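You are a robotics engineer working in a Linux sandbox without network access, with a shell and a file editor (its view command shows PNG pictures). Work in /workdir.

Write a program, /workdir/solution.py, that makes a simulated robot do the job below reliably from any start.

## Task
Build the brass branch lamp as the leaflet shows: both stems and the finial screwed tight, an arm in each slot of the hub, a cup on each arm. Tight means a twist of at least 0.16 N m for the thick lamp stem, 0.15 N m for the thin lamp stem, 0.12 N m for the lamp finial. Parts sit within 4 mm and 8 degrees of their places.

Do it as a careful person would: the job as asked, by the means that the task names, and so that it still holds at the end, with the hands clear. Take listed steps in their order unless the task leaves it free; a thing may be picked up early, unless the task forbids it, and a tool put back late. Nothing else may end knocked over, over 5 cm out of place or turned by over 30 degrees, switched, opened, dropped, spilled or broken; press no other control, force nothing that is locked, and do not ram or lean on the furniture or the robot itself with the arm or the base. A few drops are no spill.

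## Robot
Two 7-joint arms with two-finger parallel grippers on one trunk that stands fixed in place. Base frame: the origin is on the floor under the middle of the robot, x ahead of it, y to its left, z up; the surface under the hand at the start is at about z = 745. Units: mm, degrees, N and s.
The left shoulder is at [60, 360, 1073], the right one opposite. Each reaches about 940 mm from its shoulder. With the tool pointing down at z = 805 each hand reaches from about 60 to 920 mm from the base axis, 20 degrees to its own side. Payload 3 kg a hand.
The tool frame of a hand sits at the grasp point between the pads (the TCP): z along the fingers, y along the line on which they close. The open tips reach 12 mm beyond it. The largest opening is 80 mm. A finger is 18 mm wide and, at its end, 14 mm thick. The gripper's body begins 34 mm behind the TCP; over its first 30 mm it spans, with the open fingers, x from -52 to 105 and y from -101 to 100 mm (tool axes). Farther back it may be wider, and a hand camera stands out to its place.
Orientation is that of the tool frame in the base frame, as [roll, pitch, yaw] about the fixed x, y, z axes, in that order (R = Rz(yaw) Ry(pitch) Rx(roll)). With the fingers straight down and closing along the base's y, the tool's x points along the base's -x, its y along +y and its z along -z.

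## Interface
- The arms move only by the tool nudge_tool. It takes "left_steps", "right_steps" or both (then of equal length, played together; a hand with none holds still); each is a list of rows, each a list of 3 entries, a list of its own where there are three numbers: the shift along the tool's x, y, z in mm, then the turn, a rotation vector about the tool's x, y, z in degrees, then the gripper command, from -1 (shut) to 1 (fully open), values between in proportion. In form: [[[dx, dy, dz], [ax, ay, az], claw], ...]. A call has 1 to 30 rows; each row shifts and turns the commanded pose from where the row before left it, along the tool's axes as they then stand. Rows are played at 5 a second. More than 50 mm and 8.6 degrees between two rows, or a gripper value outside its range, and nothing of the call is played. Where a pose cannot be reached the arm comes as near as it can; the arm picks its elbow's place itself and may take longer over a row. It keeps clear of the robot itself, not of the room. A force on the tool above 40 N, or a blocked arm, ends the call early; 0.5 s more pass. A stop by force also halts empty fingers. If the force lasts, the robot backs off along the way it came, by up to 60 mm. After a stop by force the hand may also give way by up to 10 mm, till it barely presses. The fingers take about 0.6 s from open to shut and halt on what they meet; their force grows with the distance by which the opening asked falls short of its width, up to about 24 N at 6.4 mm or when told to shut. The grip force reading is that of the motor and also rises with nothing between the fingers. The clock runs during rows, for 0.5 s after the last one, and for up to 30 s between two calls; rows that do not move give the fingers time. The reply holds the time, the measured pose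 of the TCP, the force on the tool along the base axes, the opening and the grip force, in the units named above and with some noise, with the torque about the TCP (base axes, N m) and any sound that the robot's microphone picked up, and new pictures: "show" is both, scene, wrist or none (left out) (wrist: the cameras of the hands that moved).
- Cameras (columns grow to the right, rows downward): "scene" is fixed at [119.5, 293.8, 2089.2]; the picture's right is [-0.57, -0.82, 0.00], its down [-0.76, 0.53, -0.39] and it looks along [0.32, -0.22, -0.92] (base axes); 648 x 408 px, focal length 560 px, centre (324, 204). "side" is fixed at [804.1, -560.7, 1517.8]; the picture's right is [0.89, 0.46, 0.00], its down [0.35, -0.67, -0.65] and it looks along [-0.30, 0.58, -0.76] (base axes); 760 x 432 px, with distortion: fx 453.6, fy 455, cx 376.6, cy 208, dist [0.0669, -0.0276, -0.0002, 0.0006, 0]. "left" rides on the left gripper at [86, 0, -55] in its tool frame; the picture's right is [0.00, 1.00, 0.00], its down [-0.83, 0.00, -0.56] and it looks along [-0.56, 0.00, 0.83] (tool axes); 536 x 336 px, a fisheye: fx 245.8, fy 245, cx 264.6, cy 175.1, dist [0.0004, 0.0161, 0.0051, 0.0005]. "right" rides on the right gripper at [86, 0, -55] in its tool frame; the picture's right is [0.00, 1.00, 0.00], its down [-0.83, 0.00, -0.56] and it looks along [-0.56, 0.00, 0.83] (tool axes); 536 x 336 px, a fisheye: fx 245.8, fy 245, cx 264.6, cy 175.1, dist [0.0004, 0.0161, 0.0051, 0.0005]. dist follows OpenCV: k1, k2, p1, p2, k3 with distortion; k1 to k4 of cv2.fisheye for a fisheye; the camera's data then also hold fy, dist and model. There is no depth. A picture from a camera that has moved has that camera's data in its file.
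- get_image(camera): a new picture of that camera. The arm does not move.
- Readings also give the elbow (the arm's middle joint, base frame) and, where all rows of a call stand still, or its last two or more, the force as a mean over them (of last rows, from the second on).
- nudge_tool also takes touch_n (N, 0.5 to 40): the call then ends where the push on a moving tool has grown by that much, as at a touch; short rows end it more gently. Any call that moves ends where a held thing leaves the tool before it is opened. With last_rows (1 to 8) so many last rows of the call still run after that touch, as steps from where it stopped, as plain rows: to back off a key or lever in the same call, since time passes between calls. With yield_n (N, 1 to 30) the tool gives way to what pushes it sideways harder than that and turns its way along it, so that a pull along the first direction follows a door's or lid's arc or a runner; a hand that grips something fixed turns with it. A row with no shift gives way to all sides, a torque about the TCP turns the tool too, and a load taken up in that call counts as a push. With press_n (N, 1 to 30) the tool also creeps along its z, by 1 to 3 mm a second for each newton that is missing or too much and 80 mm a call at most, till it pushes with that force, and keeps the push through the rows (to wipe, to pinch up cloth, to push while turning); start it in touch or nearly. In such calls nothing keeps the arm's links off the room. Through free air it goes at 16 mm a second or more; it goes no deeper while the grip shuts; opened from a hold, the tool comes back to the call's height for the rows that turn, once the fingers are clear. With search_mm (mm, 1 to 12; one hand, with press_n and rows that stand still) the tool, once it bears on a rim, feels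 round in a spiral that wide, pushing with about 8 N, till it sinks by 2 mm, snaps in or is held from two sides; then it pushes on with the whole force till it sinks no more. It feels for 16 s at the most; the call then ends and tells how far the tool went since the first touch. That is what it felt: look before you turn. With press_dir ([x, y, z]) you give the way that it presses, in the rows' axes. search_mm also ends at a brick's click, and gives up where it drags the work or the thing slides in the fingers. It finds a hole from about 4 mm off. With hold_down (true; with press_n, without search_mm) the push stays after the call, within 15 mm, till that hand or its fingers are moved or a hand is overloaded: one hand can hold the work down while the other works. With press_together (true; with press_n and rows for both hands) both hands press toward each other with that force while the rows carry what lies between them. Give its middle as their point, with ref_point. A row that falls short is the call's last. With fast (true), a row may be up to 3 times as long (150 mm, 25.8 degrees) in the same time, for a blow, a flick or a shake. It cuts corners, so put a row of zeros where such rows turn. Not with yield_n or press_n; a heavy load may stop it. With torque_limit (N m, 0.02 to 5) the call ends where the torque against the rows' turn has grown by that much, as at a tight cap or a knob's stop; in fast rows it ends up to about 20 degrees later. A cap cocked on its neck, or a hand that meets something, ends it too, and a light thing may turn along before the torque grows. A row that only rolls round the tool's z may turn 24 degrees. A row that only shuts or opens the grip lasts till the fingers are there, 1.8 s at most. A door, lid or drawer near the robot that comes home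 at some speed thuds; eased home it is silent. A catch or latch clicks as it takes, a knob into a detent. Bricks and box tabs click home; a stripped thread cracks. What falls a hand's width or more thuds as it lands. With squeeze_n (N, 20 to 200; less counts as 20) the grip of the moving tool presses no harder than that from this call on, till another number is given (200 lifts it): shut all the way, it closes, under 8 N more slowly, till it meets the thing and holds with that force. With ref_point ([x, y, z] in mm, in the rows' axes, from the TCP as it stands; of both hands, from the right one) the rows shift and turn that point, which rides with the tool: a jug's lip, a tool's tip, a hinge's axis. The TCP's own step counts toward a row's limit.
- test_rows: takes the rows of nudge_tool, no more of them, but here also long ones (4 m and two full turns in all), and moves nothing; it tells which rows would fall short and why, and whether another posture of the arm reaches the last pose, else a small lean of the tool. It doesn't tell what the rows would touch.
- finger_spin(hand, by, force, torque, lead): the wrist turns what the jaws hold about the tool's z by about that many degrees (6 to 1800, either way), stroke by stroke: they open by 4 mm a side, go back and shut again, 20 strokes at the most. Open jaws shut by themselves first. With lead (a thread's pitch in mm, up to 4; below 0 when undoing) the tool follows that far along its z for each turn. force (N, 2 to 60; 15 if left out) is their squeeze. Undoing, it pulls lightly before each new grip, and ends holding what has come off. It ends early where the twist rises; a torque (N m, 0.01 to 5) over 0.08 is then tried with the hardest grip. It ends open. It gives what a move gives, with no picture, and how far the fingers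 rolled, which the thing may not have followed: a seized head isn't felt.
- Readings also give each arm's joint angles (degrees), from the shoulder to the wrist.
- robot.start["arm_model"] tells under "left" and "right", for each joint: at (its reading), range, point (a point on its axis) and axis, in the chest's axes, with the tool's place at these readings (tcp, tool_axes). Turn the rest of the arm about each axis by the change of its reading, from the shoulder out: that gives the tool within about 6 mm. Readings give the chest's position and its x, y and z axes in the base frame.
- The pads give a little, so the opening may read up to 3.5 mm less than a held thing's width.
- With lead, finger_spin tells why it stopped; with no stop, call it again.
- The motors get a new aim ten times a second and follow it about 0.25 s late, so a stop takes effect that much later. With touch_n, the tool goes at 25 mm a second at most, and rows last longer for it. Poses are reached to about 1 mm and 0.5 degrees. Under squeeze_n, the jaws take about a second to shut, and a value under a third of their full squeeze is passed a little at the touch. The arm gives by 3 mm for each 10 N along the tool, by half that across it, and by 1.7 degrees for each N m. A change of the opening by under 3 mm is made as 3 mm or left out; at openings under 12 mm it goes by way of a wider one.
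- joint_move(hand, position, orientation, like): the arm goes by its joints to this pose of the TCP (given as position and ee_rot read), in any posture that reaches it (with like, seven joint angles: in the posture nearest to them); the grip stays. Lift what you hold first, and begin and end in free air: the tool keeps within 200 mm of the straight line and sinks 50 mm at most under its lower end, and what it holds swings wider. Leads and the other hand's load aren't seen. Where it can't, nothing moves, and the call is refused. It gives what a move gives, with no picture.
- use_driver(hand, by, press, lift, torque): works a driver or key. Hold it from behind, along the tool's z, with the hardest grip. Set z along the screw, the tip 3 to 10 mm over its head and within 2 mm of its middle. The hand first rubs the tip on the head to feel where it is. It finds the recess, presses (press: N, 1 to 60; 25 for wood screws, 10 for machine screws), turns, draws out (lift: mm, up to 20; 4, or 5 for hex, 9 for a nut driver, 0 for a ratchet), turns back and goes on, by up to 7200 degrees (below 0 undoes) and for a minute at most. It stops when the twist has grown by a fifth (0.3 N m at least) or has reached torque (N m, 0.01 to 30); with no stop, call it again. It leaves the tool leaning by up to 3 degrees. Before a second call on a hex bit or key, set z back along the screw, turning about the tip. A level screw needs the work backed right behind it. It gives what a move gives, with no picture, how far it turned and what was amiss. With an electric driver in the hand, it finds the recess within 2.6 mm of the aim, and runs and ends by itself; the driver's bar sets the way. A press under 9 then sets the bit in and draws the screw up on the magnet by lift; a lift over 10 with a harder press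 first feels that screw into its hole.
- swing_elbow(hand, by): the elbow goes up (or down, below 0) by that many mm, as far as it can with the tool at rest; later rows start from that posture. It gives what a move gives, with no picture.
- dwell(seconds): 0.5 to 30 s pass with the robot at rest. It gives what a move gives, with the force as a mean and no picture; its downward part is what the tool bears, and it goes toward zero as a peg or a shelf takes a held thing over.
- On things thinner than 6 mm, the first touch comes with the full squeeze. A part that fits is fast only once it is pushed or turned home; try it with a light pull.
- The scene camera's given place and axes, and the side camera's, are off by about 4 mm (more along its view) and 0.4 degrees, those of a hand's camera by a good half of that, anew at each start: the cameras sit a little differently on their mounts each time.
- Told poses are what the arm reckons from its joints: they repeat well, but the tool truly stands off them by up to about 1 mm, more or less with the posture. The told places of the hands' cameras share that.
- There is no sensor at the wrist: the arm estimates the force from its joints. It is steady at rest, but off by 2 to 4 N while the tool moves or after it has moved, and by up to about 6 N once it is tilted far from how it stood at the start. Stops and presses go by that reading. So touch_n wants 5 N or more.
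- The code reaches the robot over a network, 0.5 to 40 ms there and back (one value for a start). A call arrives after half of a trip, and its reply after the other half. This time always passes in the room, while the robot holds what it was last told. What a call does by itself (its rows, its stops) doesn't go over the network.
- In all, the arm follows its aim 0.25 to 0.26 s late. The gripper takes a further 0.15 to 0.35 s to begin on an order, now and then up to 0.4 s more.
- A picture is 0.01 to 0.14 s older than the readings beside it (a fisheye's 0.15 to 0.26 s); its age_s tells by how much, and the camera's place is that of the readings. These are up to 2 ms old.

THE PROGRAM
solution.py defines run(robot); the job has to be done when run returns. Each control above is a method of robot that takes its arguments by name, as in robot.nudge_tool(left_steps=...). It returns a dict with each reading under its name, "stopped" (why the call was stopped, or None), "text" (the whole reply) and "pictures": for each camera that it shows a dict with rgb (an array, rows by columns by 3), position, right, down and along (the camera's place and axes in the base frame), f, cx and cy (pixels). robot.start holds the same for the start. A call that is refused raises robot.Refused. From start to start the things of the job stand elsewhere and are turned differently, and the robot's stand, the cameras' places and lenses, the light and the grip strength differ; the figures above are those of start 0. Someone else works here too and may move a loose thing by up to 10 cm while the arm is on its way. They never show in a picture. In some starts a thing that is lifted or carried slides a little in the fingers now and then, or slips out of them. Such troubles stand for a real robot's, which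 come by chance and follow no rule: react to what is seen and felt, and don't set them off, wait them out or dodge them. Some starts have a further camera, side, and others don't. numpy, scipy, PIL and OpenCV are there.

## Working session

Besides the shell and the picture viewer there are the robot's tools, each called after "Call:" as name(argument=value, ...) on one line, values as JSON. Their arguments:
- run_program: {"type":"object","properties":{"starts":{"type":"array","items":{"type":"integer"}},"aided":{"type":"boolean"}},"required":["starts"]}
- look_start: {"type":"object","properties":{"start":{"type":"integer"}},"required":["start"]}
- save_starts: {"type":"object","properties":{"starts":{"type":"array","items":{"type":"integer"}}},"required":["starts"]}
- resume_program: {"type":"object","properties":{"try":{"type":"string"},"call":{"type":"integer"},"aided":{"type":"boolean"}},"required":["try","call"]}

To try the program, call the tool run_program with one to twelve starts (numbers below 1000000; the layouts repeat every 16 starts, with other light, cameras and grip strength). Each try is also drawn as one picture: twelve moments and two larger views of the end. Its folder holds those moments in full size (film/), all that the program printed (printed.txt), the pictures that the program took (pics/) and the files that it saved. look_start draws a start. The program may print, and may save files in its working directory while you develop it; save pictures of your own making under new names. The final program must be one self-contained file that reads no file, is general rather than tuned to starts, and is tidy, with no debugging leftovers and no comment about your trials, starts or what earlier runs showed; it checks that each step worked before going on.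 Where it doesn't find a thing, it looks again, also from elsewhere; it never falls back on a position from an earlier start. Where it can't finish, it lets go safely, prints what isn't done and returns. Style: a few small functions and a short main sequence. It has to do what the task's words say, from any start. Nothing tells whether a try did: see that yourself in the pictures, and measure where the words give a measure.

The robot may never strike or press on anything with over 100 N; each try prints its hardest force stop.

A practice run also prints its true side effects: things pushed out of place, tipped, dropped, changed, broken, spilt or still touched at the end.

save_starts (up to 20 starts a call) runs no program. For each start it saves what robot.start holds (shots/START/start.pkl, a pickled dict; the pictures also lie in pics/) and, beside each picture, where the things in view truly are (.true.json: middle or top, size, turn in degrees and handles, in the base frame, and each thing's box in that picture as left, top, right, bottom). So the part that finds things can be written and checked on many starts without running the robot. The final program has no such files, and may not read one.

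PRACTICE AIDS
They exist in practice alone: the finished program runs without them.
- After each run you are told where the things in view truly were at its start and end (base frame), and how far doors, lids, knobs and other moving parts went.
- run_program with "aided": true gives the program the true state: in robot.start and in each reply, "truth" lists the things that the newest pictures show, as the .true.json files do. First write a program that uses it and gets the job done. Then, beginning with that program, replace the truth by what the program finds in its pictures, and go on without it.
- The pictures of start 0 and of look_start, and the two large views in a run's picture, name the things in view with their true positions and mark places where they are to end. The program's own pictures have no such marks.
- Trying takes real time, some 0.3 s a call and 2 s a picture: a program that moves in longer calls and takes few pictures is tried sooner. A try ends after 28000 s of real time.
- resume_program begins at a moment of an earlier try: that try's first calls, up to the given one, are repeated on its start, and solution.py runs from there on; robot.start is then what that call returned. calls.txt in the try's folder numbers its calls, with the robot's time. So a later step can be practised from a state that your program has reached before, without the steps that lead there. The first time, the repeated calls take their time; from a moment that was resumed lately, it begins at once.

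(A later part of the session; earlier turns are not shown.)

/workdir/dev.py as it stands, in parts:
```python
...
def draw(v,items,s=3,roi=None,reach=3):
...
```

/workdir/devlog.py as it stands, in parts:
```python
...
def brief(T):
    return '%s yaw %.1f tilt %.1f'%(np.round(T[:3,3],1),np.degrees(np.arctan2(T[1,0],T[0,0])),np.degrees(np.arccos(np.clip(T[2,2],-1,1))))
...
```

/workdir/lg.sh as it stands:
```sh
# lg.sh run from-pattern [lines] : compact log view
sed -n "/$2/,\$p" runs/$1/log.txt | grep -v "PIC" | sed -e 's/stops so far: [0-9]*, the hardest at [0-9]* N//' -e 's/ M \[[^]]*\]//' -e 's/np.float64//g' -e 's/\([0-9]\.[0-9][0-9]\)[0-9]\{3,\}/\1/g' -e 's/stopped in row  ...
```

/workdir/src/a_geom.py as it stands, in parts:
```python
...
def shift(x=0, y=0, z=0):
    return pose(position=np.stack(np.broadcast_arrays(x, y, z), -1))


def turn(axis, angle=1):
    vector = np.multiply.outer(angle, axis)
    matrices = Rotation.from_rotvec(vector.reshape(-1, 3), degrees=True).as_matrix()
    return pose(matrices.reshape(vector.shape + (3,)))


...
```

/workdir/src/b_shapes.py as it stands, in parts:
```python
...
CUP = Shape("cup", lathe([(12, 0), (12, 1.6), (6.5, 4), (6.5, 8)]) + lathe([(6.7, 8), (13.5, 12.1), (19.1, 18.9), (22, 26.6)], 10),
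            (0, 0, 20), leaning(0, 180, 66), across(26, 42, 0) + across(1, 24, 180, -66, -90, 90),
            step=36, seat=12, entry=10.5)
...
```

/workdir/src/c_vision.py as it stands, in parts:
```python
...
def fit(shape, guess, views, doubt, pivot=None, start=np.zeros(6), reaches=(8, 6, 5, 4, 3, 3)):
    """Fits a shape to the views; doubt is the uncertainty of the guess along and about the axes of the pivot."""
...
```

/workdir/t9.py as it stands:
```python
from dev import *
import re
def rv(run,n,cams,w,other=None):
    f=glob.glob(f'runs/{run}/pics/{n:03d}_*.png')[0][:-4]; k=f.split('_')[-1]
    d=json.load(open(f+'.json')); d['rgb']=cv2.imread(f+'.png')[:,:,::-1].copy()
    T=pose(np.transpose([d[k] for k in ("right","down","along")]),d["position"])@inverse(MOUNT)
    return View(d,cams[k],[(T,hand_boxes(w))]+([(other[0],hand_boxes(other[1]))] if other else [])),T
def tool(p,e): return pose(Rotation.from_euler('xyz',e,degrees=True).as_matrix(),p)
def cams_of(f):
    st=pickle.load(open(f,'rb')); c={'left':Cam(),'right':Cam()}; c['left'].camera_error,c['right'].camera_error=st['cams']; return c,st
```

```bash
cd /workdir; S=1 W=170 bash lg.sh 027_start11 RESUME 200; cat v/alldiag.txt
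```

```text
RESUME 344 729.9 731.0
 peek left rating 0.4 cost 0.0 eye [564.8 168. 1008. ] tilt 14
 peek right rating 0.4 cost 0.0 eye [564.8 -117.8 1008. ] tilt 14
 lamp left support 0.82 327 moved [-0.1 0.7 0. ] to [647.3 25.8]
 slots [((0.02) (-29.2)) ((0.38) (-0.4)) ((0.38) (-0.1)) ((0.38) (0.2)) ((0.38) (0.4)) ((0.06) (32.4))]
 hub [647.3 25.8 845. ] yaw 30.1 tilt 0.0 | middle-truth [0.3 -0.2 -0.2] true yaw -168.0 tilt 0
fetch arm [623.8 -27.2 870.9] yaw -113.9 tilt 0.0 direct [array([24.9 24.9 25.1 inf inf]) array([2.5 2.  1.6 1.4 1. ])]
pick arm left hold 27 cost 46.8 [513. 275.2 755.5] yaw 84.3 tilt 68.9
 see support 0.92 moved ((0.55) (0.55))
 arm [513.5 275.5 755.5] yaw 83.7 tilt 68.9 | middle-truth [0.2 -0.1 -0.6] true yaw 84.0 tilt 71
 short 1.4 low True
 width 9.2 nominal 9.5
 hold arm support 0.87 79 change [0.1 -0. -1. ] [-1. 1.9 0.4]
 arm [512.9 276. 790.1] yaw 83.8 tilt 68.9 | middle-truth [0.7 0.3 0. ] true yaw 84.0 tilt 71
handover left to hold 48 cost 27.9 [558. -70. 1080.] yaw 0.0 tilt 0.0
POSTURE [26.4 -2.4 3.2 118.4 60.1 49.8 -80.3]
 hold arm support 0.88 204 change [-0.5 0.1 -0.1] [-0.7 1.5 -0.1]
 arm [558.1 -69.1 1080.3] yaw 0.8 tilt 1.8 | middle-truth [-0.6 -1.1 1.2] true yaw 1.0 tilt 2
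 width 4.8 nominal 6.0
 hold arm support 0.92 246 change [-0.7 -0.8 0.5] [0.2 1. -0.3]
 arm [556.1 -68.3 1079.4] yaw 0.9 tilt 2.9 | middle-truth [-0.5 -0.3 0.3] true yaw 1.0 tilt 2
handover right to hold 23 cost 17.7 [558. 70. 1080.] yaw 0.0 tilt 0.0
 hold arm support 0.90 215 change [1.3 0.3 -1.4] [-0.2 -0. -0.2]
 arm [558.5 68.8 1081.1] yaw -0.3 tilt 0.4 | middle-truth [-0.1 -0.2 1. ] true yaw 0.0 tilt 1
 width 9.2 nominal 9.5
 hold arm support 0.80 163 change [0.8 -0.4 -0.7] [-0.1 -0.3 -0.2]
 arm [557.7 69.5 1079.9] yaw -0.2 tilt 0.4 | middle-truth [-0.9 0.5 -0.1] true yaw 0.0 tilt 1
handover left to hold 2 cost 10.6 [558. 70. 1080.] yaw -30.0 tilt 0.0
 hold arm support 0.67 86 change [0.2 0. -0.6] [0.2 0.3 0.2]
 arm [556.9 70.6 1079.5] yaw -30.2 tilt 0.5 | middle-truth [-0.5 0.4 -0.6] true yaw -30.0 tilt 0
 width 4.0 nominal 4.2
 hold arm support 0.81 163 change [0.2 -0.1 -0.9] [0.3 -0.6 -1.2]
 arm [557.1 69.9 1080.3] yaw -29.1 tilt 1.2 | middle-truth [-0.4 -0.3 1.2] true yaw -30.0 tilt 0
seat arm right [623.8 -27.2 870.9] yaw -113.9 tilt 0.0
 lamp right support 0.73 135 moved [-0.3 1. -0. ] to [647. 26.8]
 hold arm support 0.85 101 change [-0.4 -0.3 1.3] [-0.2 1.4 0.9]
 arm [669.5 -71.6 933.2] yaw -113.9 tilt 0.1 | middle-truth [-0.9 0.9 1.1] true yaw -115.0 tilt 1
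 peek left rating 1.6 cost 6.7 eye [427.6 129.7 960.9] tilt 12
 lamp left support 0.76 132 moved [0.6 -1. 0. ] to [647.6 25.8]
 hold arm support 0.86 102 change [-1.3 -0.2 1.7] [-0.1 1.3 0.9]
 arm [670.6 -70. 932. ] yaw -114.6 tilt 1.4 | middle-truth [0.3 1.5 -0. ] true yaw -115.0 tilt 1
 lamp left support 0.77 133 moved [0.6 -1.1 -0.1] to [647.6 25.7]
 hold arm support 0.75 54 change [0.7 -0.1 0.2] [0.4 -0.9 0.2]
 arm [622.9 -28.7 895.9] yaw -114.1 tilt 1.1 | middle-truth [0.6 0.8 -0.1] true yaw -114.0 tilt 1
 short 0.7 then at 12.1
 lamp left support 0.75 125 moved [0.5 -0.9 -0.1] to [647.4 25.9]
 hold arm support 0.77 47 change [0.2 -0.1 -0.5] [0. 1.1 0. ]
 arm [624.2 -26. 884.5] yaw -114.2 tilt 3.2 | middle-truth [0.9 0.5 -0.6] true yaw -114.0 tilt 2
 tip off [0.8 0.9 11.6] entry 18.6
 pressed to 0.9
 lamp left support 0.77 134 moved [0.5 -1. -0.1] to [647.4 25.8]
 seated? arm support 0.74 39 [0. 0.1 -1.2] [0. 0. 0.1]
 arm [623.5 -26.3 869.6] yaw -113.8 tilt 0.0 | middle-truth [0.2 1.2 -0.4] true yaw -114.0 tilt 1
CHECKPOINT call 419 lamp 10
fetch arm [589.3 32.7 870.9] yaw 174.1 tilt 0.0 direct [array([3.3 2.8 2.7 2.7 inf]) array([2.3 1.7 1.2 1.8 4.3])]
pick arm left hold 6 cost 35.3 [771.7 225.7 775.9] yaw -90.0 tilt 1.8
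 see support 0.90 moved ((0.78) (0.08))
 arm [771.1 226.3 775.9] yaw -90.0 tilt 1.8 | middle-truth [0.1 0.9 -0.1] true yaw -90.0 tilt 2
 short 2.4 low False
 width 3.9 nominal 4.2
 hold arm support 0.78 83 change [0.2 0.2 0.4] [-0.3 2.1 -0.1]
 arm [771.6 226. 811. ] yaw -90.2 tilt 1.8 | middle-truth [-0.4 0.6 -0. ] true yaw -90.0 tilt 2
handover left to hold 10 cost 18.1 [558. 70. 1080.] yaw 120.0 tilt 0.0
 hold arm support 0.86 162 change [-1.1 0.5 1. ] [0. 1.5 -0.1]
 arm [558.8 68.8 1079. ] yaw 120.2 tilt 1.8 | middle-truth [0.6 -1.6 -1.1] true yaw 120.0 tilt 0
 width 4.0 nominal 4.2
 hold arm support 0.75 135 change [-2. -0.2 1.6] [-0.3 1.6 0.5]
 arm [557.9 69.6 1080.3] yaw 120.7 tilt 0.3 | middle-truth [0.7 -0.8 0.2] true yaw 121.0 tilt 0
handover right to hold 1 cost 7.2 [558. -70. 1080.] yaw 120.0 tilt 0.0
 hold arm support 0.71 109 change [-1.9 0.3 1.9] [-0.3 0.3 -1.4]
 arm [557. -68.4 1082.2] yaw 120.2 tilt 1.7 | middle-truth [-0.2 1.2 2.2] true yaw 120.0 tilt 1
 width 3.9 nominal 4.2
 hold arm support 0.82 143 change [-2.2 1.2 3.7] [-0.8 0.7 -0.3]
 arm [559.6 -71. 1079.7] yaw 120.4 tilt 2.0 | middle-truth [0.4 -1.5 0.6] true yaw 120.0 tilt 2
seat arm left [589.3 32.7 870.9] yaw 174.1 tilt 0.0
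 lamp left support 0.71 124 moved [0.2 -1. -0. ] to [647.2 25.8]
 hold arm support 0.81 90 change [-0.5 -0.8 0.6] [-0.2 0.7 0.1]
 arm [577.9 94.6 934.9] yaw 174.0 tilt 0.1 | middle-truth [2.5 0.4 -0.1] true yaw 174.0 tilt 0
 peek right rating 1.2 cost 9.0 eye [627.1 -215.5 960.9] tilt 12
 lamp right support 0.82 155 moved [0.3 0.3 -0.2] to [647.5 26.1]
 hold arm support 0.84 89 change [-1.3 -0.7 1.2] [-0.3 1. 0.1]
 arm [579.4 93.7 934.1] yaw 174.0 tilt 1.1 | middle-truth [4.1 0.5 0.1] true yaw 174.0 tilt 0
 lamp right support 0.81 151 moved [0.4 0.5 -0.2] to [647.6 26.3]
 hold arm support 0.81 65 change [3.2 0. -1.7] [0.1 -1. -0. ]
 arm [582.8 32.7 895.6] yaw 174.2 tilt 0.8 | middle-truth [0.5 0.5 -0.4] true yaw 174.0 tilt 1
 short 0.5 then at 12.7
 lamp right support 0.84 160 moved [0.4 0.6 -0.2] to [647.5 26.5]
 hold arm support 0.73 42 change [-0.4 0.1 -0.3] [-0.1 0.8 -0.2]
 arm [590.4 32.2 885.3] yaw 174.5 tilt 3.0 | middle-truth [1.1 0. 0.2] true yaw 174.0 tilt 2
 tip off [0.3 -0.7 12.4] entry 18.6
 pressed to 0.0
 lamp right support 0.80 146 moved [0.5 0.5 -0.3] to [647.7 26.3]
 seated? arm support 0.78 44 [0.3 -0.1 -1. ] [-0.1 -0.1 -0.2]
 arm [589.2 31.9 869.8] yaw 173.9 tilt 0.1 | middle-truth [-0.2 0.7 -0.2] true yaw 174.0 tilt 1
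CHECKPOINT call 473 lamp 11
fetch cup [627.3 113.8 883.4] yaw 103.0 tilt 1.6 direct [array([2.2]) array([22.9])]
pick cup left hold 0 cost 15.7 [523.4 -168.7 753. ] yaw 25.8 tilt 0.1
 see support 0.85 moved ((0.37) (1.59))
 cup [523.7 -168.9 753.1] yaw 24.2 tilt 0.1 | middle-truth [0.7 0.2 0.4] true yaw 80.0 tilt 0
 short 0.8 low False
 width 42.2 nominal 42
 hold cup support 0.88 119 change [0.2 0.3 -1.2] [0.1 -0.4 -0.4]
 cup [524. -168.2 787.4] yaw -83.7 tilt 0.3 | middle-truth [-0.1 -0.2 -0.3] true yaw 80.0 tilt 0
seat cup left [627.3 113.8 883.4] yaw -77.0 tilt 1.6
 lamp left support 0.72 72 moved [0.8 -0.1 0. ] to [648. 25.8]
 hold cup support 0.84 82 change [-0.5 -0.3 -1.3] [-0.3 3.2 -0.2]
 cup [569. 98.7 942.9] yaw -77.0 tilt 1.4 | middle-truth [-0.1 0.4 -0.8] true yaw 87.0 tilt 1
 peek right rating 0.7 cost 8.8 eye [561.1 -133.5 944.1] tilt 22
 lamp right support 0.74 127 moved [-0.7 0.8 -0.4] to [647.3 26.6]
 hold cup support 0.82 89 change [-0.1 -0.2 -1.3] [-0.1 2.5 0.1]
 cup [568.6 99.7 944.3] yaw -77.1 tilt 3.8 | middle-truth [0.6 -0.2 1.6] true yaw 87.0 tilt 2
 seated? arm support 0.70 49 [0.1 -0.9 -0.6] [0.3 0.9 -0.8]
 arm [636.2 83.2 870. ] yaw 102.1 tilt 0.6 | middle-truth [1.6 0.6 -0.1] true yaw 102.0 tilt 1
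 lamp right support 0.75 132 moved [-0.9 0.7 -0.2] to [647.1 26.5]
 hold cup support 0.64 28 change [-1.4 0.3 1. ] [1. -4.1 0.1]
 cup [630.3 111.8 897.8] yaw -78.2 tilt 3.6 | middle-truth [0.3 -1.4 1.1] true yaw 86.0 tilt 2
 short 0.7 then at 4.6
 lamp right support 0.76 135 moved [-0.8 0.7 -0.3] to [647.2 26.5]
 hold cup support 0.69 34 change [-2. 0.4 -1.2] [-0.8 -0.7 -0.1]
 cup [630.6 111.6 888. ] yaw -77.7 tilt 1.1 | middle-truth [1.4 -3.4 1.3] true yaw 87.0 tilt 2
 tip off [2.9 0.6 5.8] entry 10.5
 pressed to 0.0
 lamp right support 0.78 145 moved [-0.7 0.9 -0.3] to [647.3 26.6]
 seated? cup support 0.72 45 [0.1 0.2 -0.6] [-0.4 0.3 -2.1]
 cup [629.5 114.4 882.3] yaw -77.9 tilt 0.6 | middle-truth [0.4 -0.8 0.6] true yaw 87.0 tilt 1
CHECKPOINT call 497 lamp 12
fetch cup [726.6 71.6 881.4] yaw 29.6 tilt 0.5 direct [array([1.7]) array([22.8])]
pick cup right hold 0 cost 27.4 [653.6 -303.5 752.9] yaw 0.2 tilt 0.1
 see support 0.73 moved ((1.20) (31.11))
 cup [654.6 -302.8 752.9] yaw -30.9 tilt 0.1 | middle-truth [0.6 1.3 0.2] true yaw -161.0 tilt 0
 short 0.5 low False
 width 42.4 nominal 42
 hold cup support 0.84 93 change [0.1 0.1 0.2] [1. -1.4 0.4]
 cup [654.1 -302.9 787.7] yaw 4.8 tilt 0.2 | middle-truth [1.2 0.1 -0. ] true yaw -161.0 tilt 0
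put down [580. -174. 753.] yaw 45.0 tilt 0.0 0.56
pick cup left hold 0 cost 15.3 [580. -174. 753.] yaw 45.0 tilt 0.0
 see support 0.74 moved ((0.68) (3.48))
 cup [580.7 -174.2 753. ] yaw 41.5 tilt 0.2 | middle-truth [-0.4 0.8 0.3] true yaw -121.0 tilt 0
 short 1.2 low False
 width 42.5 nominal 42
 hold cup support 0.87 118 change [0.1 0.4 0.1] [0.7 -1.4 -0.1]
 cup [580.4 -173.6 788.4] yaw 41.7 tilt 0.1 | middle-truth [0.4 0.4 -0.3] true yaw -121.0 tilt 0
seat cup left [726.6 71.6 881.4] yaw -150.4 tilt 0.5
 lamp left support 0.86 103 moved [-0.6 0.4 -0. ] to [647.4 26.2]
 hold cup support 0.76 62 change [0. 0. 0.6] [-0.5 -0.3 0. ]
 cup [697.5 124.3 941.7] yaw -150.3 tilt 0.3 | middle-truth [-0.5 -0.6 0. ] true yaw 47.0 tilt 0
 peek right rating 0.6 cost 7.4 eye [660.3 -175.7 942.1] tilt 36
 lamp right support 0.79 178 moved [-1. 0.5 -0.2] to [646.4 26.7]
 hold cup support 0.72 75 change [1.2 0.2 -0.6] [-1.4 -0.5 -0.6]
 cup [698.8 124.1 942.3] yaw -149.7 tilt 1.9 | middle-truth [0.7 -0.5 0.6] true yaw 47.0 tilt 0
 seated? arm support 0.79 77 [-0.2 -0.7 0.6] [0.3 -0.1 -0.3]
 arm [698.3 55.5 870.2] yaw 29.3 tilt 0.2 | middle-truth [0.9 0.7 0.1] true yaw 30.0 tilt 1
 lamp right support 0.78 172 moved [-1.2 0.7 -0.3] to [646.2 26.8]
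 hold cup support 0.57 19 change [0.2 0.1 0.6] [1.7 1.4 0. ]
 cup [725.9 71.9 897.1] yaw -150.6 tilt 1.8 | middle-truth [0.9 0.5 0.4] true yaw 46.0 tilt 1
 short 0.9 then at 4.1
 lamp right support 0.80 179 moved [-0.9 0.5 -0.3] to [646.5 26.7]
 hold cup support 0.57 18 change [-0.3 -0. -0.7] [0.5 0.1 -0. ]
 cup [726.5 71.8 886.9] yaw -150.7 tilt 0.7 | middle-truth [0.6 0.6 0.2] true yaw 46.0 tilt 1
 tip off [-0.5 -0.4 4.8] entry 10.5
 pressed to 0.1
 lamp right support 0.82 192 moved [-1. 0.5 -0.4] to [646.5 26.7]
 seated? cup support 0.56 19 [0. -0. 0.2] [-0.1 -0.1 -1.2]
 cup [726.2 71.2 882.1] yaw -150.7 tilt 0.2 | middle-truth [0.3 0.2 0.4] true yaw 46.0 tilt 1
CHECKPOINT call 534 lamp 13
fetch cup [557.6 35.6 881.9] yaw 173.9 tilt 0.1 direct [array([1.4]) array([1.4])]
pick cup right hold 0 cost 15.1 [752.2 -315.5 752.7] yaw 36.1 tilt 0.1
 see support 0.80 moved ((0.95) (1.01))
 cup [753.2 -315.4 752.7] yaw 37.1 tilt 0.1 | middle-truth [1.2 -0.4 -0. ] true yaw 125.0 tilt 0
 short 0.4 low False
 width 42.4 nominal 42
 hold cup support 0.87 113 change [-0.1 0.2 0.1] [0.9 -0.9 0.5]
 cup [752.8 -315.2 787.6] yaw 37.2 tilt 0.2 | middle-truth [0.8 0.7 -0.1] true yaw 124.0 tilt 0
seat cup right [557.6 35.6 881.9] yaw -6.1 tilt 0.1
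 lamp right support 0.82 105 moved [-0.1 -0.3 0. ] to [647.3 25.9]
 hold cup support 0.83 81 change [0.2 0.2 -0.5] [1.2 -0.6 0.7]
 cup [551.1 -23.7 942.4] yaw -6.1 tilt 0.3 | middle-truth [1.1 0.2 -0.3] true yaw 81.0 tilt 0
 peek left rating 1.2 cost 7.0 eye [557.6 291.7 942.5] tilt 36
 lamp left support 0.76 147 moved [0.8 -0.5 0. ] to [648.1 25.3]
 hold cup support 0.71 77 change [0.7 0.1 -1. ] [1. -0.5 0.8]
 cup [550.6 -24. 943.3] yaw -6.9 tilt 0.8 | middle-truth [0.5 0.2 0.6] true yaw 81.0 tilt 0
 seated? arm support 0.72 57 [0.4 -0.3 0.3] [0.2 1. -0.1]
 arm [588.9 32.3 870.2] yaw 173.8 tilt 1.0 | middle-truth [-0.5 0.1 0.2] true yaw 174.0 tilt 1
 lamp left support 0.74 138 moved [0.4 -0.6 -0.2] to [647.7 25.2]
 hold cup support 0.45 6 change [-1.2 -0. 0.1] [0. 1.3 0.1]
 cup [556.7 35.9 897.3] yaw -6.4 tilt 1.2 | middle-truth [0.4 0. 0.6] true yaw 82.0 tilt 1
 short 0.5 then at 4.3
 lamp left support 0.73 130 moved [0.4 -0.6 -0.3] to [647.7 25.2]
 hold cup support 0.41 3 change [-1.3 0. -0.3] [0.8 -2.7 0.1]
 cup [557. 35.2 885.9] yaw -6.4 tilt 1.1 | middle-truth [-0.2 0.3 0.2] true yaw 82.0 tilt 1
 tip off [0.3 -0.6 4.3] entry 10.5
 pressed to 0.4
 lamp left support 0.76 142 moved [0.3 -0.4 -0.2] to [647.6 25.4]
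 seated? cup support 0.37 0 [0.2 0. 0.3] [-0.2 1. 2.9]
 cup [557.1 35.8 881.9] yaw -3.4 tilt 0.4 | middle-truth [0.1 -0.1 0.2] true yaw 82.0 tilt 1
 width 42.4 nominal 42
 pressed to -0.1
 lamp left support 0.74 129 moved [0.3 -0.4 -0.1] to [647.6 25.4]
 seated? cup support 0.30 -6 [0.1 0. -0.2] [-0.4 0.8 2.3]
 cup [557. 35.8 881.5] yaw -3.9 tilt 0.6 | middle-truth [0. 0.9 -0.2] true yaw 82.0 tilt 1
--- start 0 [671. 79.]
mounted 16
 sim 1090 cpu 40 {}
--- start 1 [671. 79.]
mounted 16
 sim 1087 cpu 37 {}
--- start 2 [671. 129.]
mounted 16
 sim 1120 cpu 39 {}
--- start 3 [571. 79.]
mounted 16
 sim 1101 cpu 36 {}
--- start 4 [571. 79.]
mounted 16
 sim 1088 cpu 38 {}
--- start 5 [571. 79.]
mounted 16
 sim 1052 cpu 36 {}
--- start 6 [621. 29.]
mounted 16
 sim 1026 cpu 36 {(208, 'l', 'dish'): -1.5}
--- start 7 [671. 79.]
 lamp [645.33 79.01] 10 least [np.int64(52), np.int64(52)] earlier False
 part [813.5 265.7 758.3] yaw 116.6 tilt 90.0
 left hold 51 least 24 room 0.3 ['blocks hand11', 'leaflet hand0']
 left hold 51 least 24 room -0.4 ['blocks hand11', 'leaflet hand-0']
 left reachable 66 of 84
 right reachable 0 of 84
arm: no arm can be taken
 sim 884 cpu 26 {}
--- start 8 [621. 29.]
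mounted 16
 sim 1009 cpu 39 {}
--- start 9 [671. -21.]
 lamp [645.73 -21.75] 15 least [np.int64(5), np.int64(5)] earlier False
 part [ 617.1 -142.6 753. ] yaw 7.0 tilt 0.1
 left hold 0 least 14 room -15.8 ['arm* hand-16', 'other link-33']
 left hold 0 least 14 room -15.8 ['arm* hand-16', 'other link-37']
 left reachable 30 of 30
 right hold 0 least 2 room -15.8 ['arm* hand-16']
 right hold 0 least 2 room -15.8 ['arm* hand-16']
 right reachable 30 of 30
cup: no cup can be taken
 sim 1066 cpu 39 {(354, 'l', 'other'): -6.0, (356, 'l', 'other'): -7.2}
--- start 10 [571. 29.]
mounted 16
 sim 1013 cpu 35 {}
--- start 11 [671. 29.]
arm: the arm has slid in the fingers
 sim 647 cpu 15 {}
--- start 12 [571. 129.]
 lamp [590.91 128.74] 10 least [np.int64(52), np.int64(52)] earlier False
 part [690. 356.4 766.9] yaw -124.7 tilt 13.9
 left hold 12 least 23 room 0.4 ['blocks hand3', 'leaflet hand0']
 left hold 13 least 23 room 0.4 ['blocks hand3', 'leaflet hand0']
 left reachable 30 of 42
 right reachable 0 of 42
arm: no arm can be taken
 sim 817 cpu 24 {}
--- start 13 [621. 129.]
mounted 16
 sim 1048 cpu 35 {(273, 'l', 'dish'): -1.5}
--- start 14 [571. 79.]
mounted 16
 sim 1077 cpu 37 {}
--- start 15 [621. 29.]
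mounted 16
 sim 1049 cpu 40 {}
```

View /workdir/runs/027_start11/film.png

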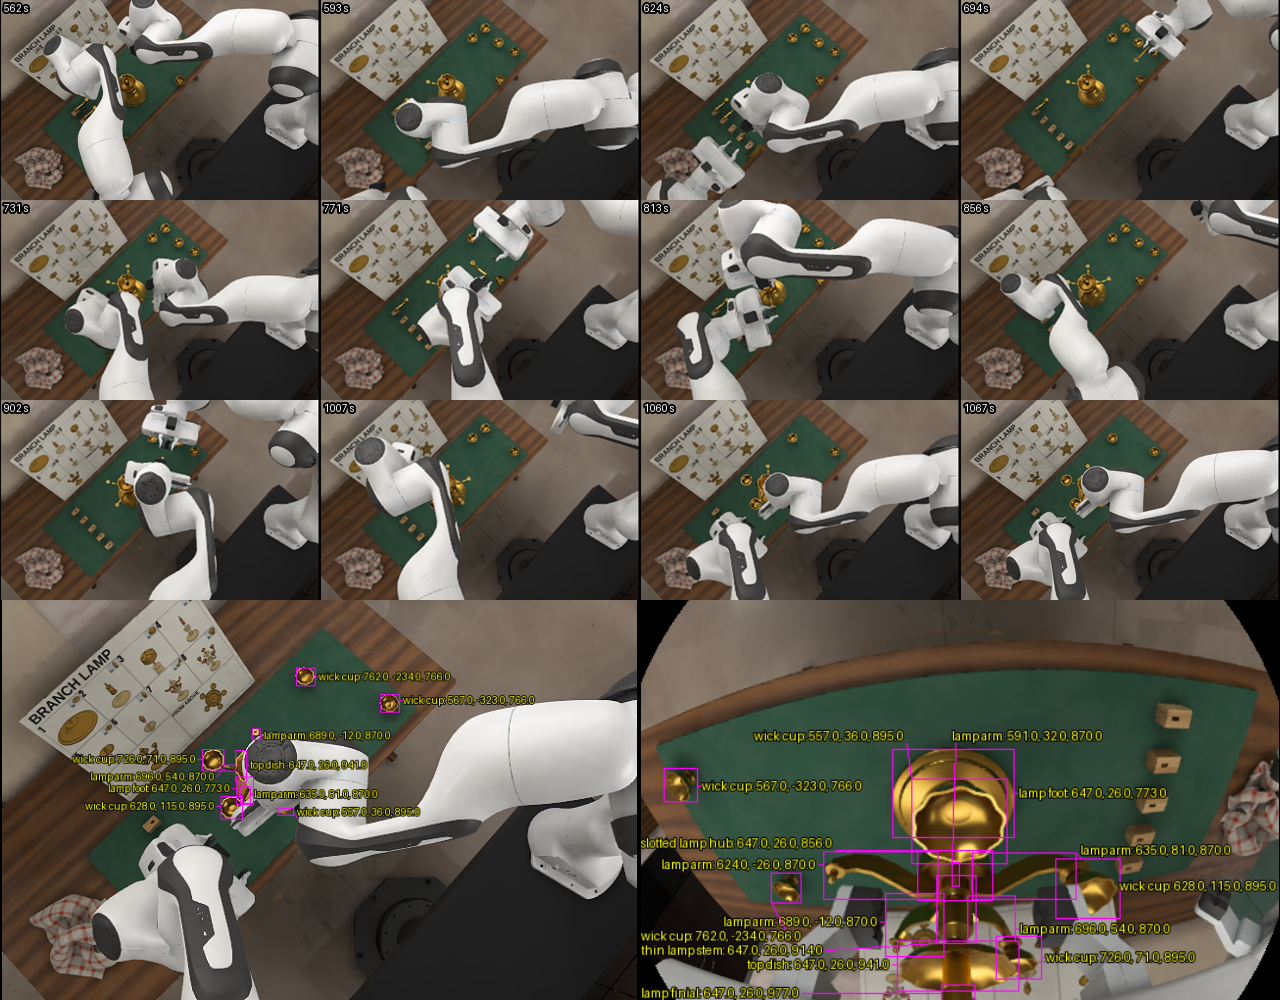

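```bash
cd /workdir && tail -32 runs/027_start11/log.txt | cut -c1-210; ls runs/027_start11/pics | tail -30 | tr '\n' ' '; cat t10.py
```

```text
    #562 r t1062.6 [557.3  35.6 903.9] [179.3, 0.9, 174.9] F [-1.2  1.   1.2] M [-0.39, -0.35, 0.06] w 42.4 37.1 q [ 37  26   2 109  -2  44  45]   
  width 42.4 nominal 42
    #563 r t1063.3 [557.3  35.6 903.9] [179.3, 0.9, 174.9] F [-1.3  1.   1.2] M [-0.38, -0.37, 0.07] w 42.4 37.3 q [ 37  26   2 109  -2  44  45]   
    #564 r t1064.2 [557.2  35.7 903.5] [179.3, 0.9, 174.9] F [-1.8  1.4  2.7] M [-0.45, -0.37, 0.04] w 42.4 36.9 q [ 37  26   2 109  -2  44  45]   
  pressed to -0.6
    #565 r t1065.1 [557.1  35.6 902.4] [179.3, 0.9, 174.9] F [-1.3  1.4  1.4] M [-0.52, -0.38, 0.07] w 56.4 0.0 q [ 37  26   2 109  -2  44  45]   
    #566 l PIC 61 [-0.2  0.3  0.3] [-2.  2.  1.]
  lamp left support 0.76 140 moved [ 0.4 -0.6 -0.2] to [647.8  25.3]
  seated? cup support 0.33 -2 [0.1 0.  0.1] [-0.2  0.4  0.7]
    cup [557.   35.8 881.7] yaw -5.5 tilt 0.7 | middle-truth [-0.1 -0.1  0. ] true yaw 82.0 tilt 1
    #567 r t1066.9 [556.3  34.9 963.2] [179.3, 0.9, 174.9] F [-1.1  0.4 -1.6] M [-0.35, -0.33, -0.05] w 56.4 0.0 q [ 36  21   2 107  -1  51  44]   
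TROUBLE the cup does not sit right
Traceback (most recent call last):
  File "solution.py", line 1576, in run
    try: _run(Spy(robot))
         ~~~~^^^^^^^^^^^^
  File "solution.py", line 1559, in run
    finish(bench)
    ~~~~~~^^^^^^^
  File "solution.py", line 1539, in finish
    build_branches(bench)
    ~~~~~~~~~~~~~~^^^^^^^
  File "solution.py", line 1525, in build_branches
    mount(bench, CUP, carrier, offset)
    ~~~~~^^^^^^^^^^^^^^^^^^^^^^^^^^^^^
  File "solution.py", line 1466, in mount
    recover(bench)
    ~~~~~~~^^^^^^^
  File "solution.py", line 1562, in recover
    raise SystemExit('stop at first trouble')
SystemExit: stop at first trouble

570_left.json 570_left.png 575_left.json 575_left.png 578_right.json 578_right.png 580_right.json 580_right.png 583_right.json 583_right.png 586_right.json 586_right.png 590_right.json 590_right.png 595_right.json 595_right.png 598_right.json 598_right.png 601_left.json 601_left.png 603_left.json 603_left.png 606_left.json 606_left.png 609_left.json 609_left.png 615_left.json 615_left.png 620_left.json 620_left.png from t9 import *
cams,st=cams_of('runs/024_start11/state230.pkl'); R='024_start11'
def arm(p,yaw): return shift(*p)@turn(Z,yaw)
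cases=[(242,4,None,arm([685.6,115,937],30)),(248,80,(tool([706.6,60.5,896.7],[-177.9,23.3,29]),4),arm([697,54.5,896],29)),
(309,4,None,arm([665.8,-72.2,934.4],-42)),(314,80,(tool([696.8,-18.7,894.9],[179.8,28.1,-42]),4),arm([689.8,-12,894.4],-42)),
(303,4,(tool([558,152.6,1044.5],[180,27.6,-90.2]),18),arm([557.8,190.1,990.4],-90)),(304,18,(tool([557.9,228.2,993.4],[.4,81,-89.5]),4),arm([557.8,190.1,990.4],-90))]
ims=[]
for n,w,o,G in cases:
    v,T=rv(R,n,cams,w,o); H=o[0] if o and o[1]<10 else T
    r=locate(ARM,G,[v],IN_HAND,H); d=inverse(G)@r.pose; print(n,r.support,r.merit,d[:3,3],rotation_vector(d))
    ims.append(draw(v,[(ARM,r.pose)],s=4 if w==80 else 2,roi=(G[:3,3],250)))
cv2.imwrite('v/a.png',np.vstack([np.hstack(ims[:3]),np.hstack(ims[3:])]))
```

```bash
cd /workdir && cat > t15.py <<'E'
from t9 import *
R='027_start11'; cams,st=cams_of('runs/027_start11/state534.pkl')
H=tool([557.1,35.6,902.4],[179.3,0.9,174.9])
ims=[]
for n,o,G in [(606,(tool([557.1,35.6,906.4],[179.3,0.9,174.9]),42),shift(557,35.2,885.9)),(620,(H,56),shift(557,35.8,881.7))]:
    v,T=rv(R,n,cams,80,o); v.told=shift(-.4,.6,.2)@v.told
    for yaw in (-6,10):
        r=fit(CUP,G@turn(Z,yaw),[v],[.4,.4,3,1.5,1.5,8]); print(r.support,r.merit,brief(r.pose))
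    ims.append(draw(v,[(CUP,r.pose)],s=8,roi=(G[:3,3]+10*Z,400)))
cv2.imwrite('v/a.png',np.hstack(ims))
E
python3 t15.py
```

```text
0.3404255319148936 -3 [557.1  35.2 885.9] yaw -4.2 tilt 0.2
0.34782608695652173 -2 [557.1  35.2 885.8] yaw 7.6 tilt 0.6
0.28205128205128205 -5 [557.1  35.8 881.8] yaw -5.9 tilt 0.5
0.2894736842105263 -4 [557.1  35.8 881.9] yaw 7.2 tilt 0.8
```

View /workdir/v/a.png

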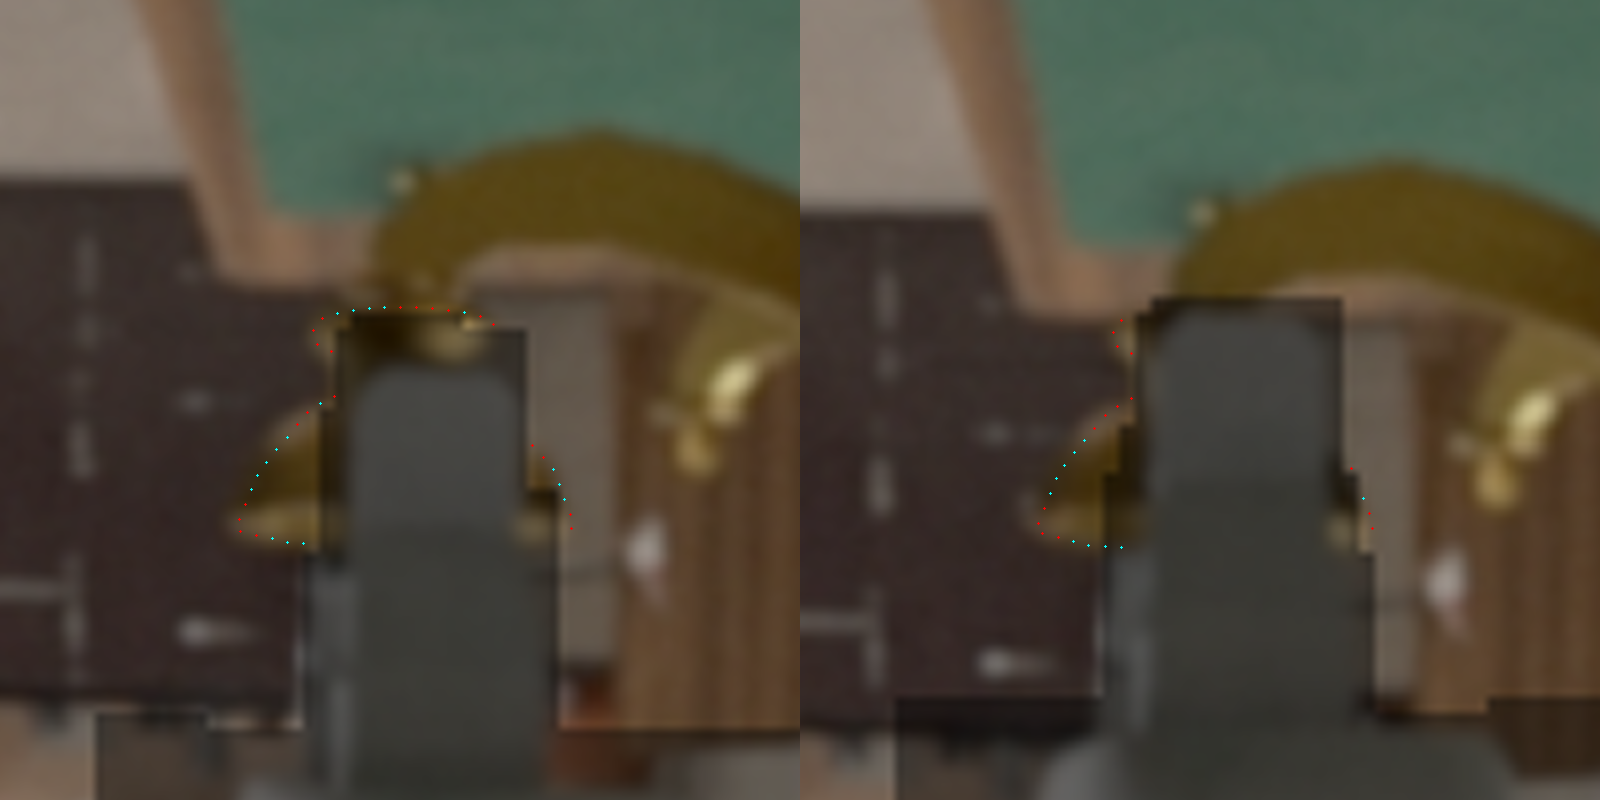

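```bash
cd /workdir
for k in "thick stem" hub "thin stem" dish finial arm cup; do echo "$k: $(cat runs/018_*/log.txt runs/02[3-7]_start11/log.txt | grep "hold $k support" | sed 's/.*support \([0-9.]*\) \([-0-9]*\).*/\1,\2/' | sort | head -14 | tr '\n' ' ')"; done; grep -h "seated?" runs/018_*/log.txt runs/02[3-5]_start11/log.txt | cut -c1-100; grep -h "rolled\|rose" runs/018_*/log.txt runs/02[0-5]_start11/log.txt | cut -c1-420 | head -12; grep -h " lamp " runs/018_*/log.txt runs/02[3-7]_start11/log.txt | grep support | sed 's/.*support \([0-9.]*\).*/\1/' | sort | head -10 | tr '\n' ' '
```

```text
thick stem: 0.69,80 0.71,44 0.76,107 0.76,82 0.79,81 0.82,58 0.83,60 0.83,94 0.86,144 0.88,84 0.88,87 0.88,99 0.89,108 0.90,128 
hub: 0.85,142 0.86,149 0.86,157 0.86,164 0.88,151 0.89,135 0.89,145 0.90,160 0.90,161 
thin stem: 0.74,61 0.77,80 0.79,152 0.79,59 0.84,67 0.84,68 0.85,79 0.86,119 0.87,112 0.87,82 0.88,104 0.88,115 0.89,114 
dish: 0.74,81 0.75,90 0.79,102 0.80,108 0.82,112 0.82,115 0.82,123 0.84,103 0.85,120 
finial: 0.50,12 0.52,13 0.52,13 0.54,14 0.56,16 0.57,16 0.69,28 0.75,39 0.75,40 0.75,69 0.76,42 0.78,45 0.78,68 0.81,68 
arm: 0.00,0 0.00,0 0.00,0 0.00,0 0.00,0 0.00,0 0.48,11 0.52,13 0.61,25 0.67,29 0.67,86 0.69,130 0.71,109 0.71,31 
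cup: 0.41,3 0.45,6 0.57,18 0.57,19 0.64,28 0.69,34 0.71,77 0.72,75 0.76,62 0.82,89 0.83,81 0.84,82 0.84,93 0.87,113 
  seated? thick stem support 0.77 53 [-0.9  0.2 -1.2] [0.3 1.2 2.2]
  seated? hub support 0.91 175 [ 0.1 -0.  -0.5] [ 0.5 -0.2 -0.4]
  seated? thin stem support 0.87 80 [-0.1 -0.2 -0.4] [-0.2  0.1  0.7]
  seated? dish support 0.90 126 [-0.   0.1  0. ] [-0.1  0.3 -0.5]
  seated? finial support 0.33 3 [-0.  -0.   0.1] [-0.   0.  -0.7]
  seated? thick stem support 0.78 51 [-0.6  0.1  0.3] [0.3 0.8 0.6]
  seated? hub support 0.94 215 [ 0.   0.  -0.6] [ 0.3 -0.7 -0.5]
  seated? thin stem support 0.77 58 [-0.4  0.5  0.9] [0.8 0.5 2.4]
  seated? dish support 0.79 94 [ 0.1  0.3 -0.5] [ 0.3 -0.3 -0.7]
  seated? finial support 0.34 1 [-0.  -0.  -1.8] [-0.   0.  -1.5]
  seated? thick stem support 0.79 51 [-0.3 -0.5  2.4] [-0.6  0.4  1.5]
  seated? hub support 0.85 139 [-0.1  0.  -0.1] [0.1 0.2 1.2]
  seated? thin stem support 0.87 88 [-0.4  0.2 -0.1] [0.4 0.4 2.6]
  seated? dish support 0.66 57 [ 0.1  0.2 -1.8] [ 0.6 -0.2  0.2]
  seated? finial support 0.74 34 [ 0.   0.  -0.9] [-0.4 -0.2  1.1]
  seated? arm support 0.80 77 [ 0.9  0.5 -1.3] [-0.4  0.3 -0.5]
  seated? arm support 0.72 59 [1.1 0.2 4.5] [0.3 1.5 1.5]
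  seated? arm support 0.57 22 [ 1.5  0.2 -0.1] [ 0.2 -1.9 -0.7]
  seated? arm support 0.78 44 [ 0.5  0.3 -0.3] [-0.6 -1.4  0.8]
  seated? arm support 0.46 9 [-2.9 -0.8  5.5] [ 0.4 -6.6  0.7]
  seated? arm support 0.60 20 [-3.  -3.   5.5] [ 0.2 -8.9 -1.9]
  seated? arm support 0.66 26 [-3.8 -3.7  7.5] [ -0.1 -11.   -2.1]
    #55 r t114.2 [690.   27.5 843.1] [-179.8, 0.2, -71.5] F [-0.2  1.9  0.2] M [-0.29, -0.28, -0.01] w 51.5 0.1 q [ 38  50  -9  77   8  53 -81]  the twist at the wrist rose to the torque asked for fingers rolled: 0.0 | strokes: 2
    #111 l t238.3 [647.8  25.9 930.7] [-178.8, 1.2, 11.5] F [ 1.3 -0.1  1.9] M [0.03, 0.19, -0.02] w 34.4 0.1 q [   2   36   34   94  -23   59 -126]  the twist at the wrist rose to the torque asked for fingers rolled: 339.0 | strokes: 4
    #174 l t340.3 [647.8  25.6 983.1] [-179.4, -4.1, -41.4] F [ 3.2 -0.7  1.1] M [0.15, 0.28, -0.16] w 0.0 28.3 q [  -5   31   41   98  -24   56 -177]  the jaws are shut, and hold nothing fingers rolled: 0.0 | strokes: 0
    #67 l t137.5 [640.7 130.  844. ] [-179.1, -1.6, 114.4] F [-0.7 -2.1 -1.9] M [0.33, 0.02, -0.07] w 51.6 0.1 q [  3  34  20 109 -17  43 -33]  the twist at the wrist rose to the torque asked for fingers rolled: 10.0 | strokes: 2
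    #131 l t277.6 [640.6 129.9 932.6] [179.3, -0.2, 84.4] F [-0.8 -1.9 -0.9] M [0.26, -0.23, -0.04] w 34.5 0.0 q [  2  23  21 110 -11  48 -67]  the twist at the wrist rose to the torque asked for fingers rolled: 401.0 | strokes: 5
    #194 l t378.8 [642.2 130.9 980.7] [-178.6, -5.3, -32.4] F [ 0.1 -0.5 -1.4] M [0.08, 0.1, -0.03] w 0.0 33.2 q [ -11   19   34  112  -15   47 -181]  the jaws are shut, and hold nothing fingers rolled: 0.0 | strokes: 0
    #68 l t140.0 [592.7  77.4 842.9] [-179.5, -3.8, 132.9] F [1.1 1.2 3.1] M [-0.24, 0.09, 0.09] w 51.5 0.0 q [ 11  31  17 112 -14  43 -10]  the twist at the wrist rose to the torque asked for fingers rolled: 1.0 | strokes: 2
    #133 r t277.0 [590.6  79.3 932.4] [-177.1, 0.5, -163.3] F [ 1.8  2.3 -0.6] M [-0.26, -0.03, -0.03] w 34.5 0.1 q [46 33 -7 92  1 56 23]  the twist at the wrist rose to the torque asked for stops so far: 1, the hardest at 40 N | fingers rolled: 512.0 | strokes: 5
    #168 l t373.5 [647.1  25.7 987. ] [179.9, -0.5, -46.2] F [ 1.9 -0.9 -0.2] M [0.12, 0.15, -0.04] w 38.1 0.0 q [   0   31   36   94  -20   61 -185]   fingers rolled: 940.0 | strokes: 6
    #169 l t436.7 [647.1  26.  984.9] [179.4, -0.3, -66.5] F [ 2.  -0.5  0.8] M [0.05, 0.15, 0.01] w 38.1 0.0 q [  -6   35   44   93  -26   63 -202]   fingers rolled: 920.0 | strokes: 6
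    #170 l t484.0 [647.   26.  984.5] [-179.2, -0.2, 134.6] F [ 2.1 -1.5  2.2] M [0.15, 0.21, -0.11] w 38.2 0.1 q [ 19  27  12  94  -6  60 -12]  the twist at the wrist rose to the torque asked for fingers rolled: 389.0 | strokes: 5
0.71 0.71 0.72 0.72 0.72 0.73 0.73 0.73 0.73 0.73 
```

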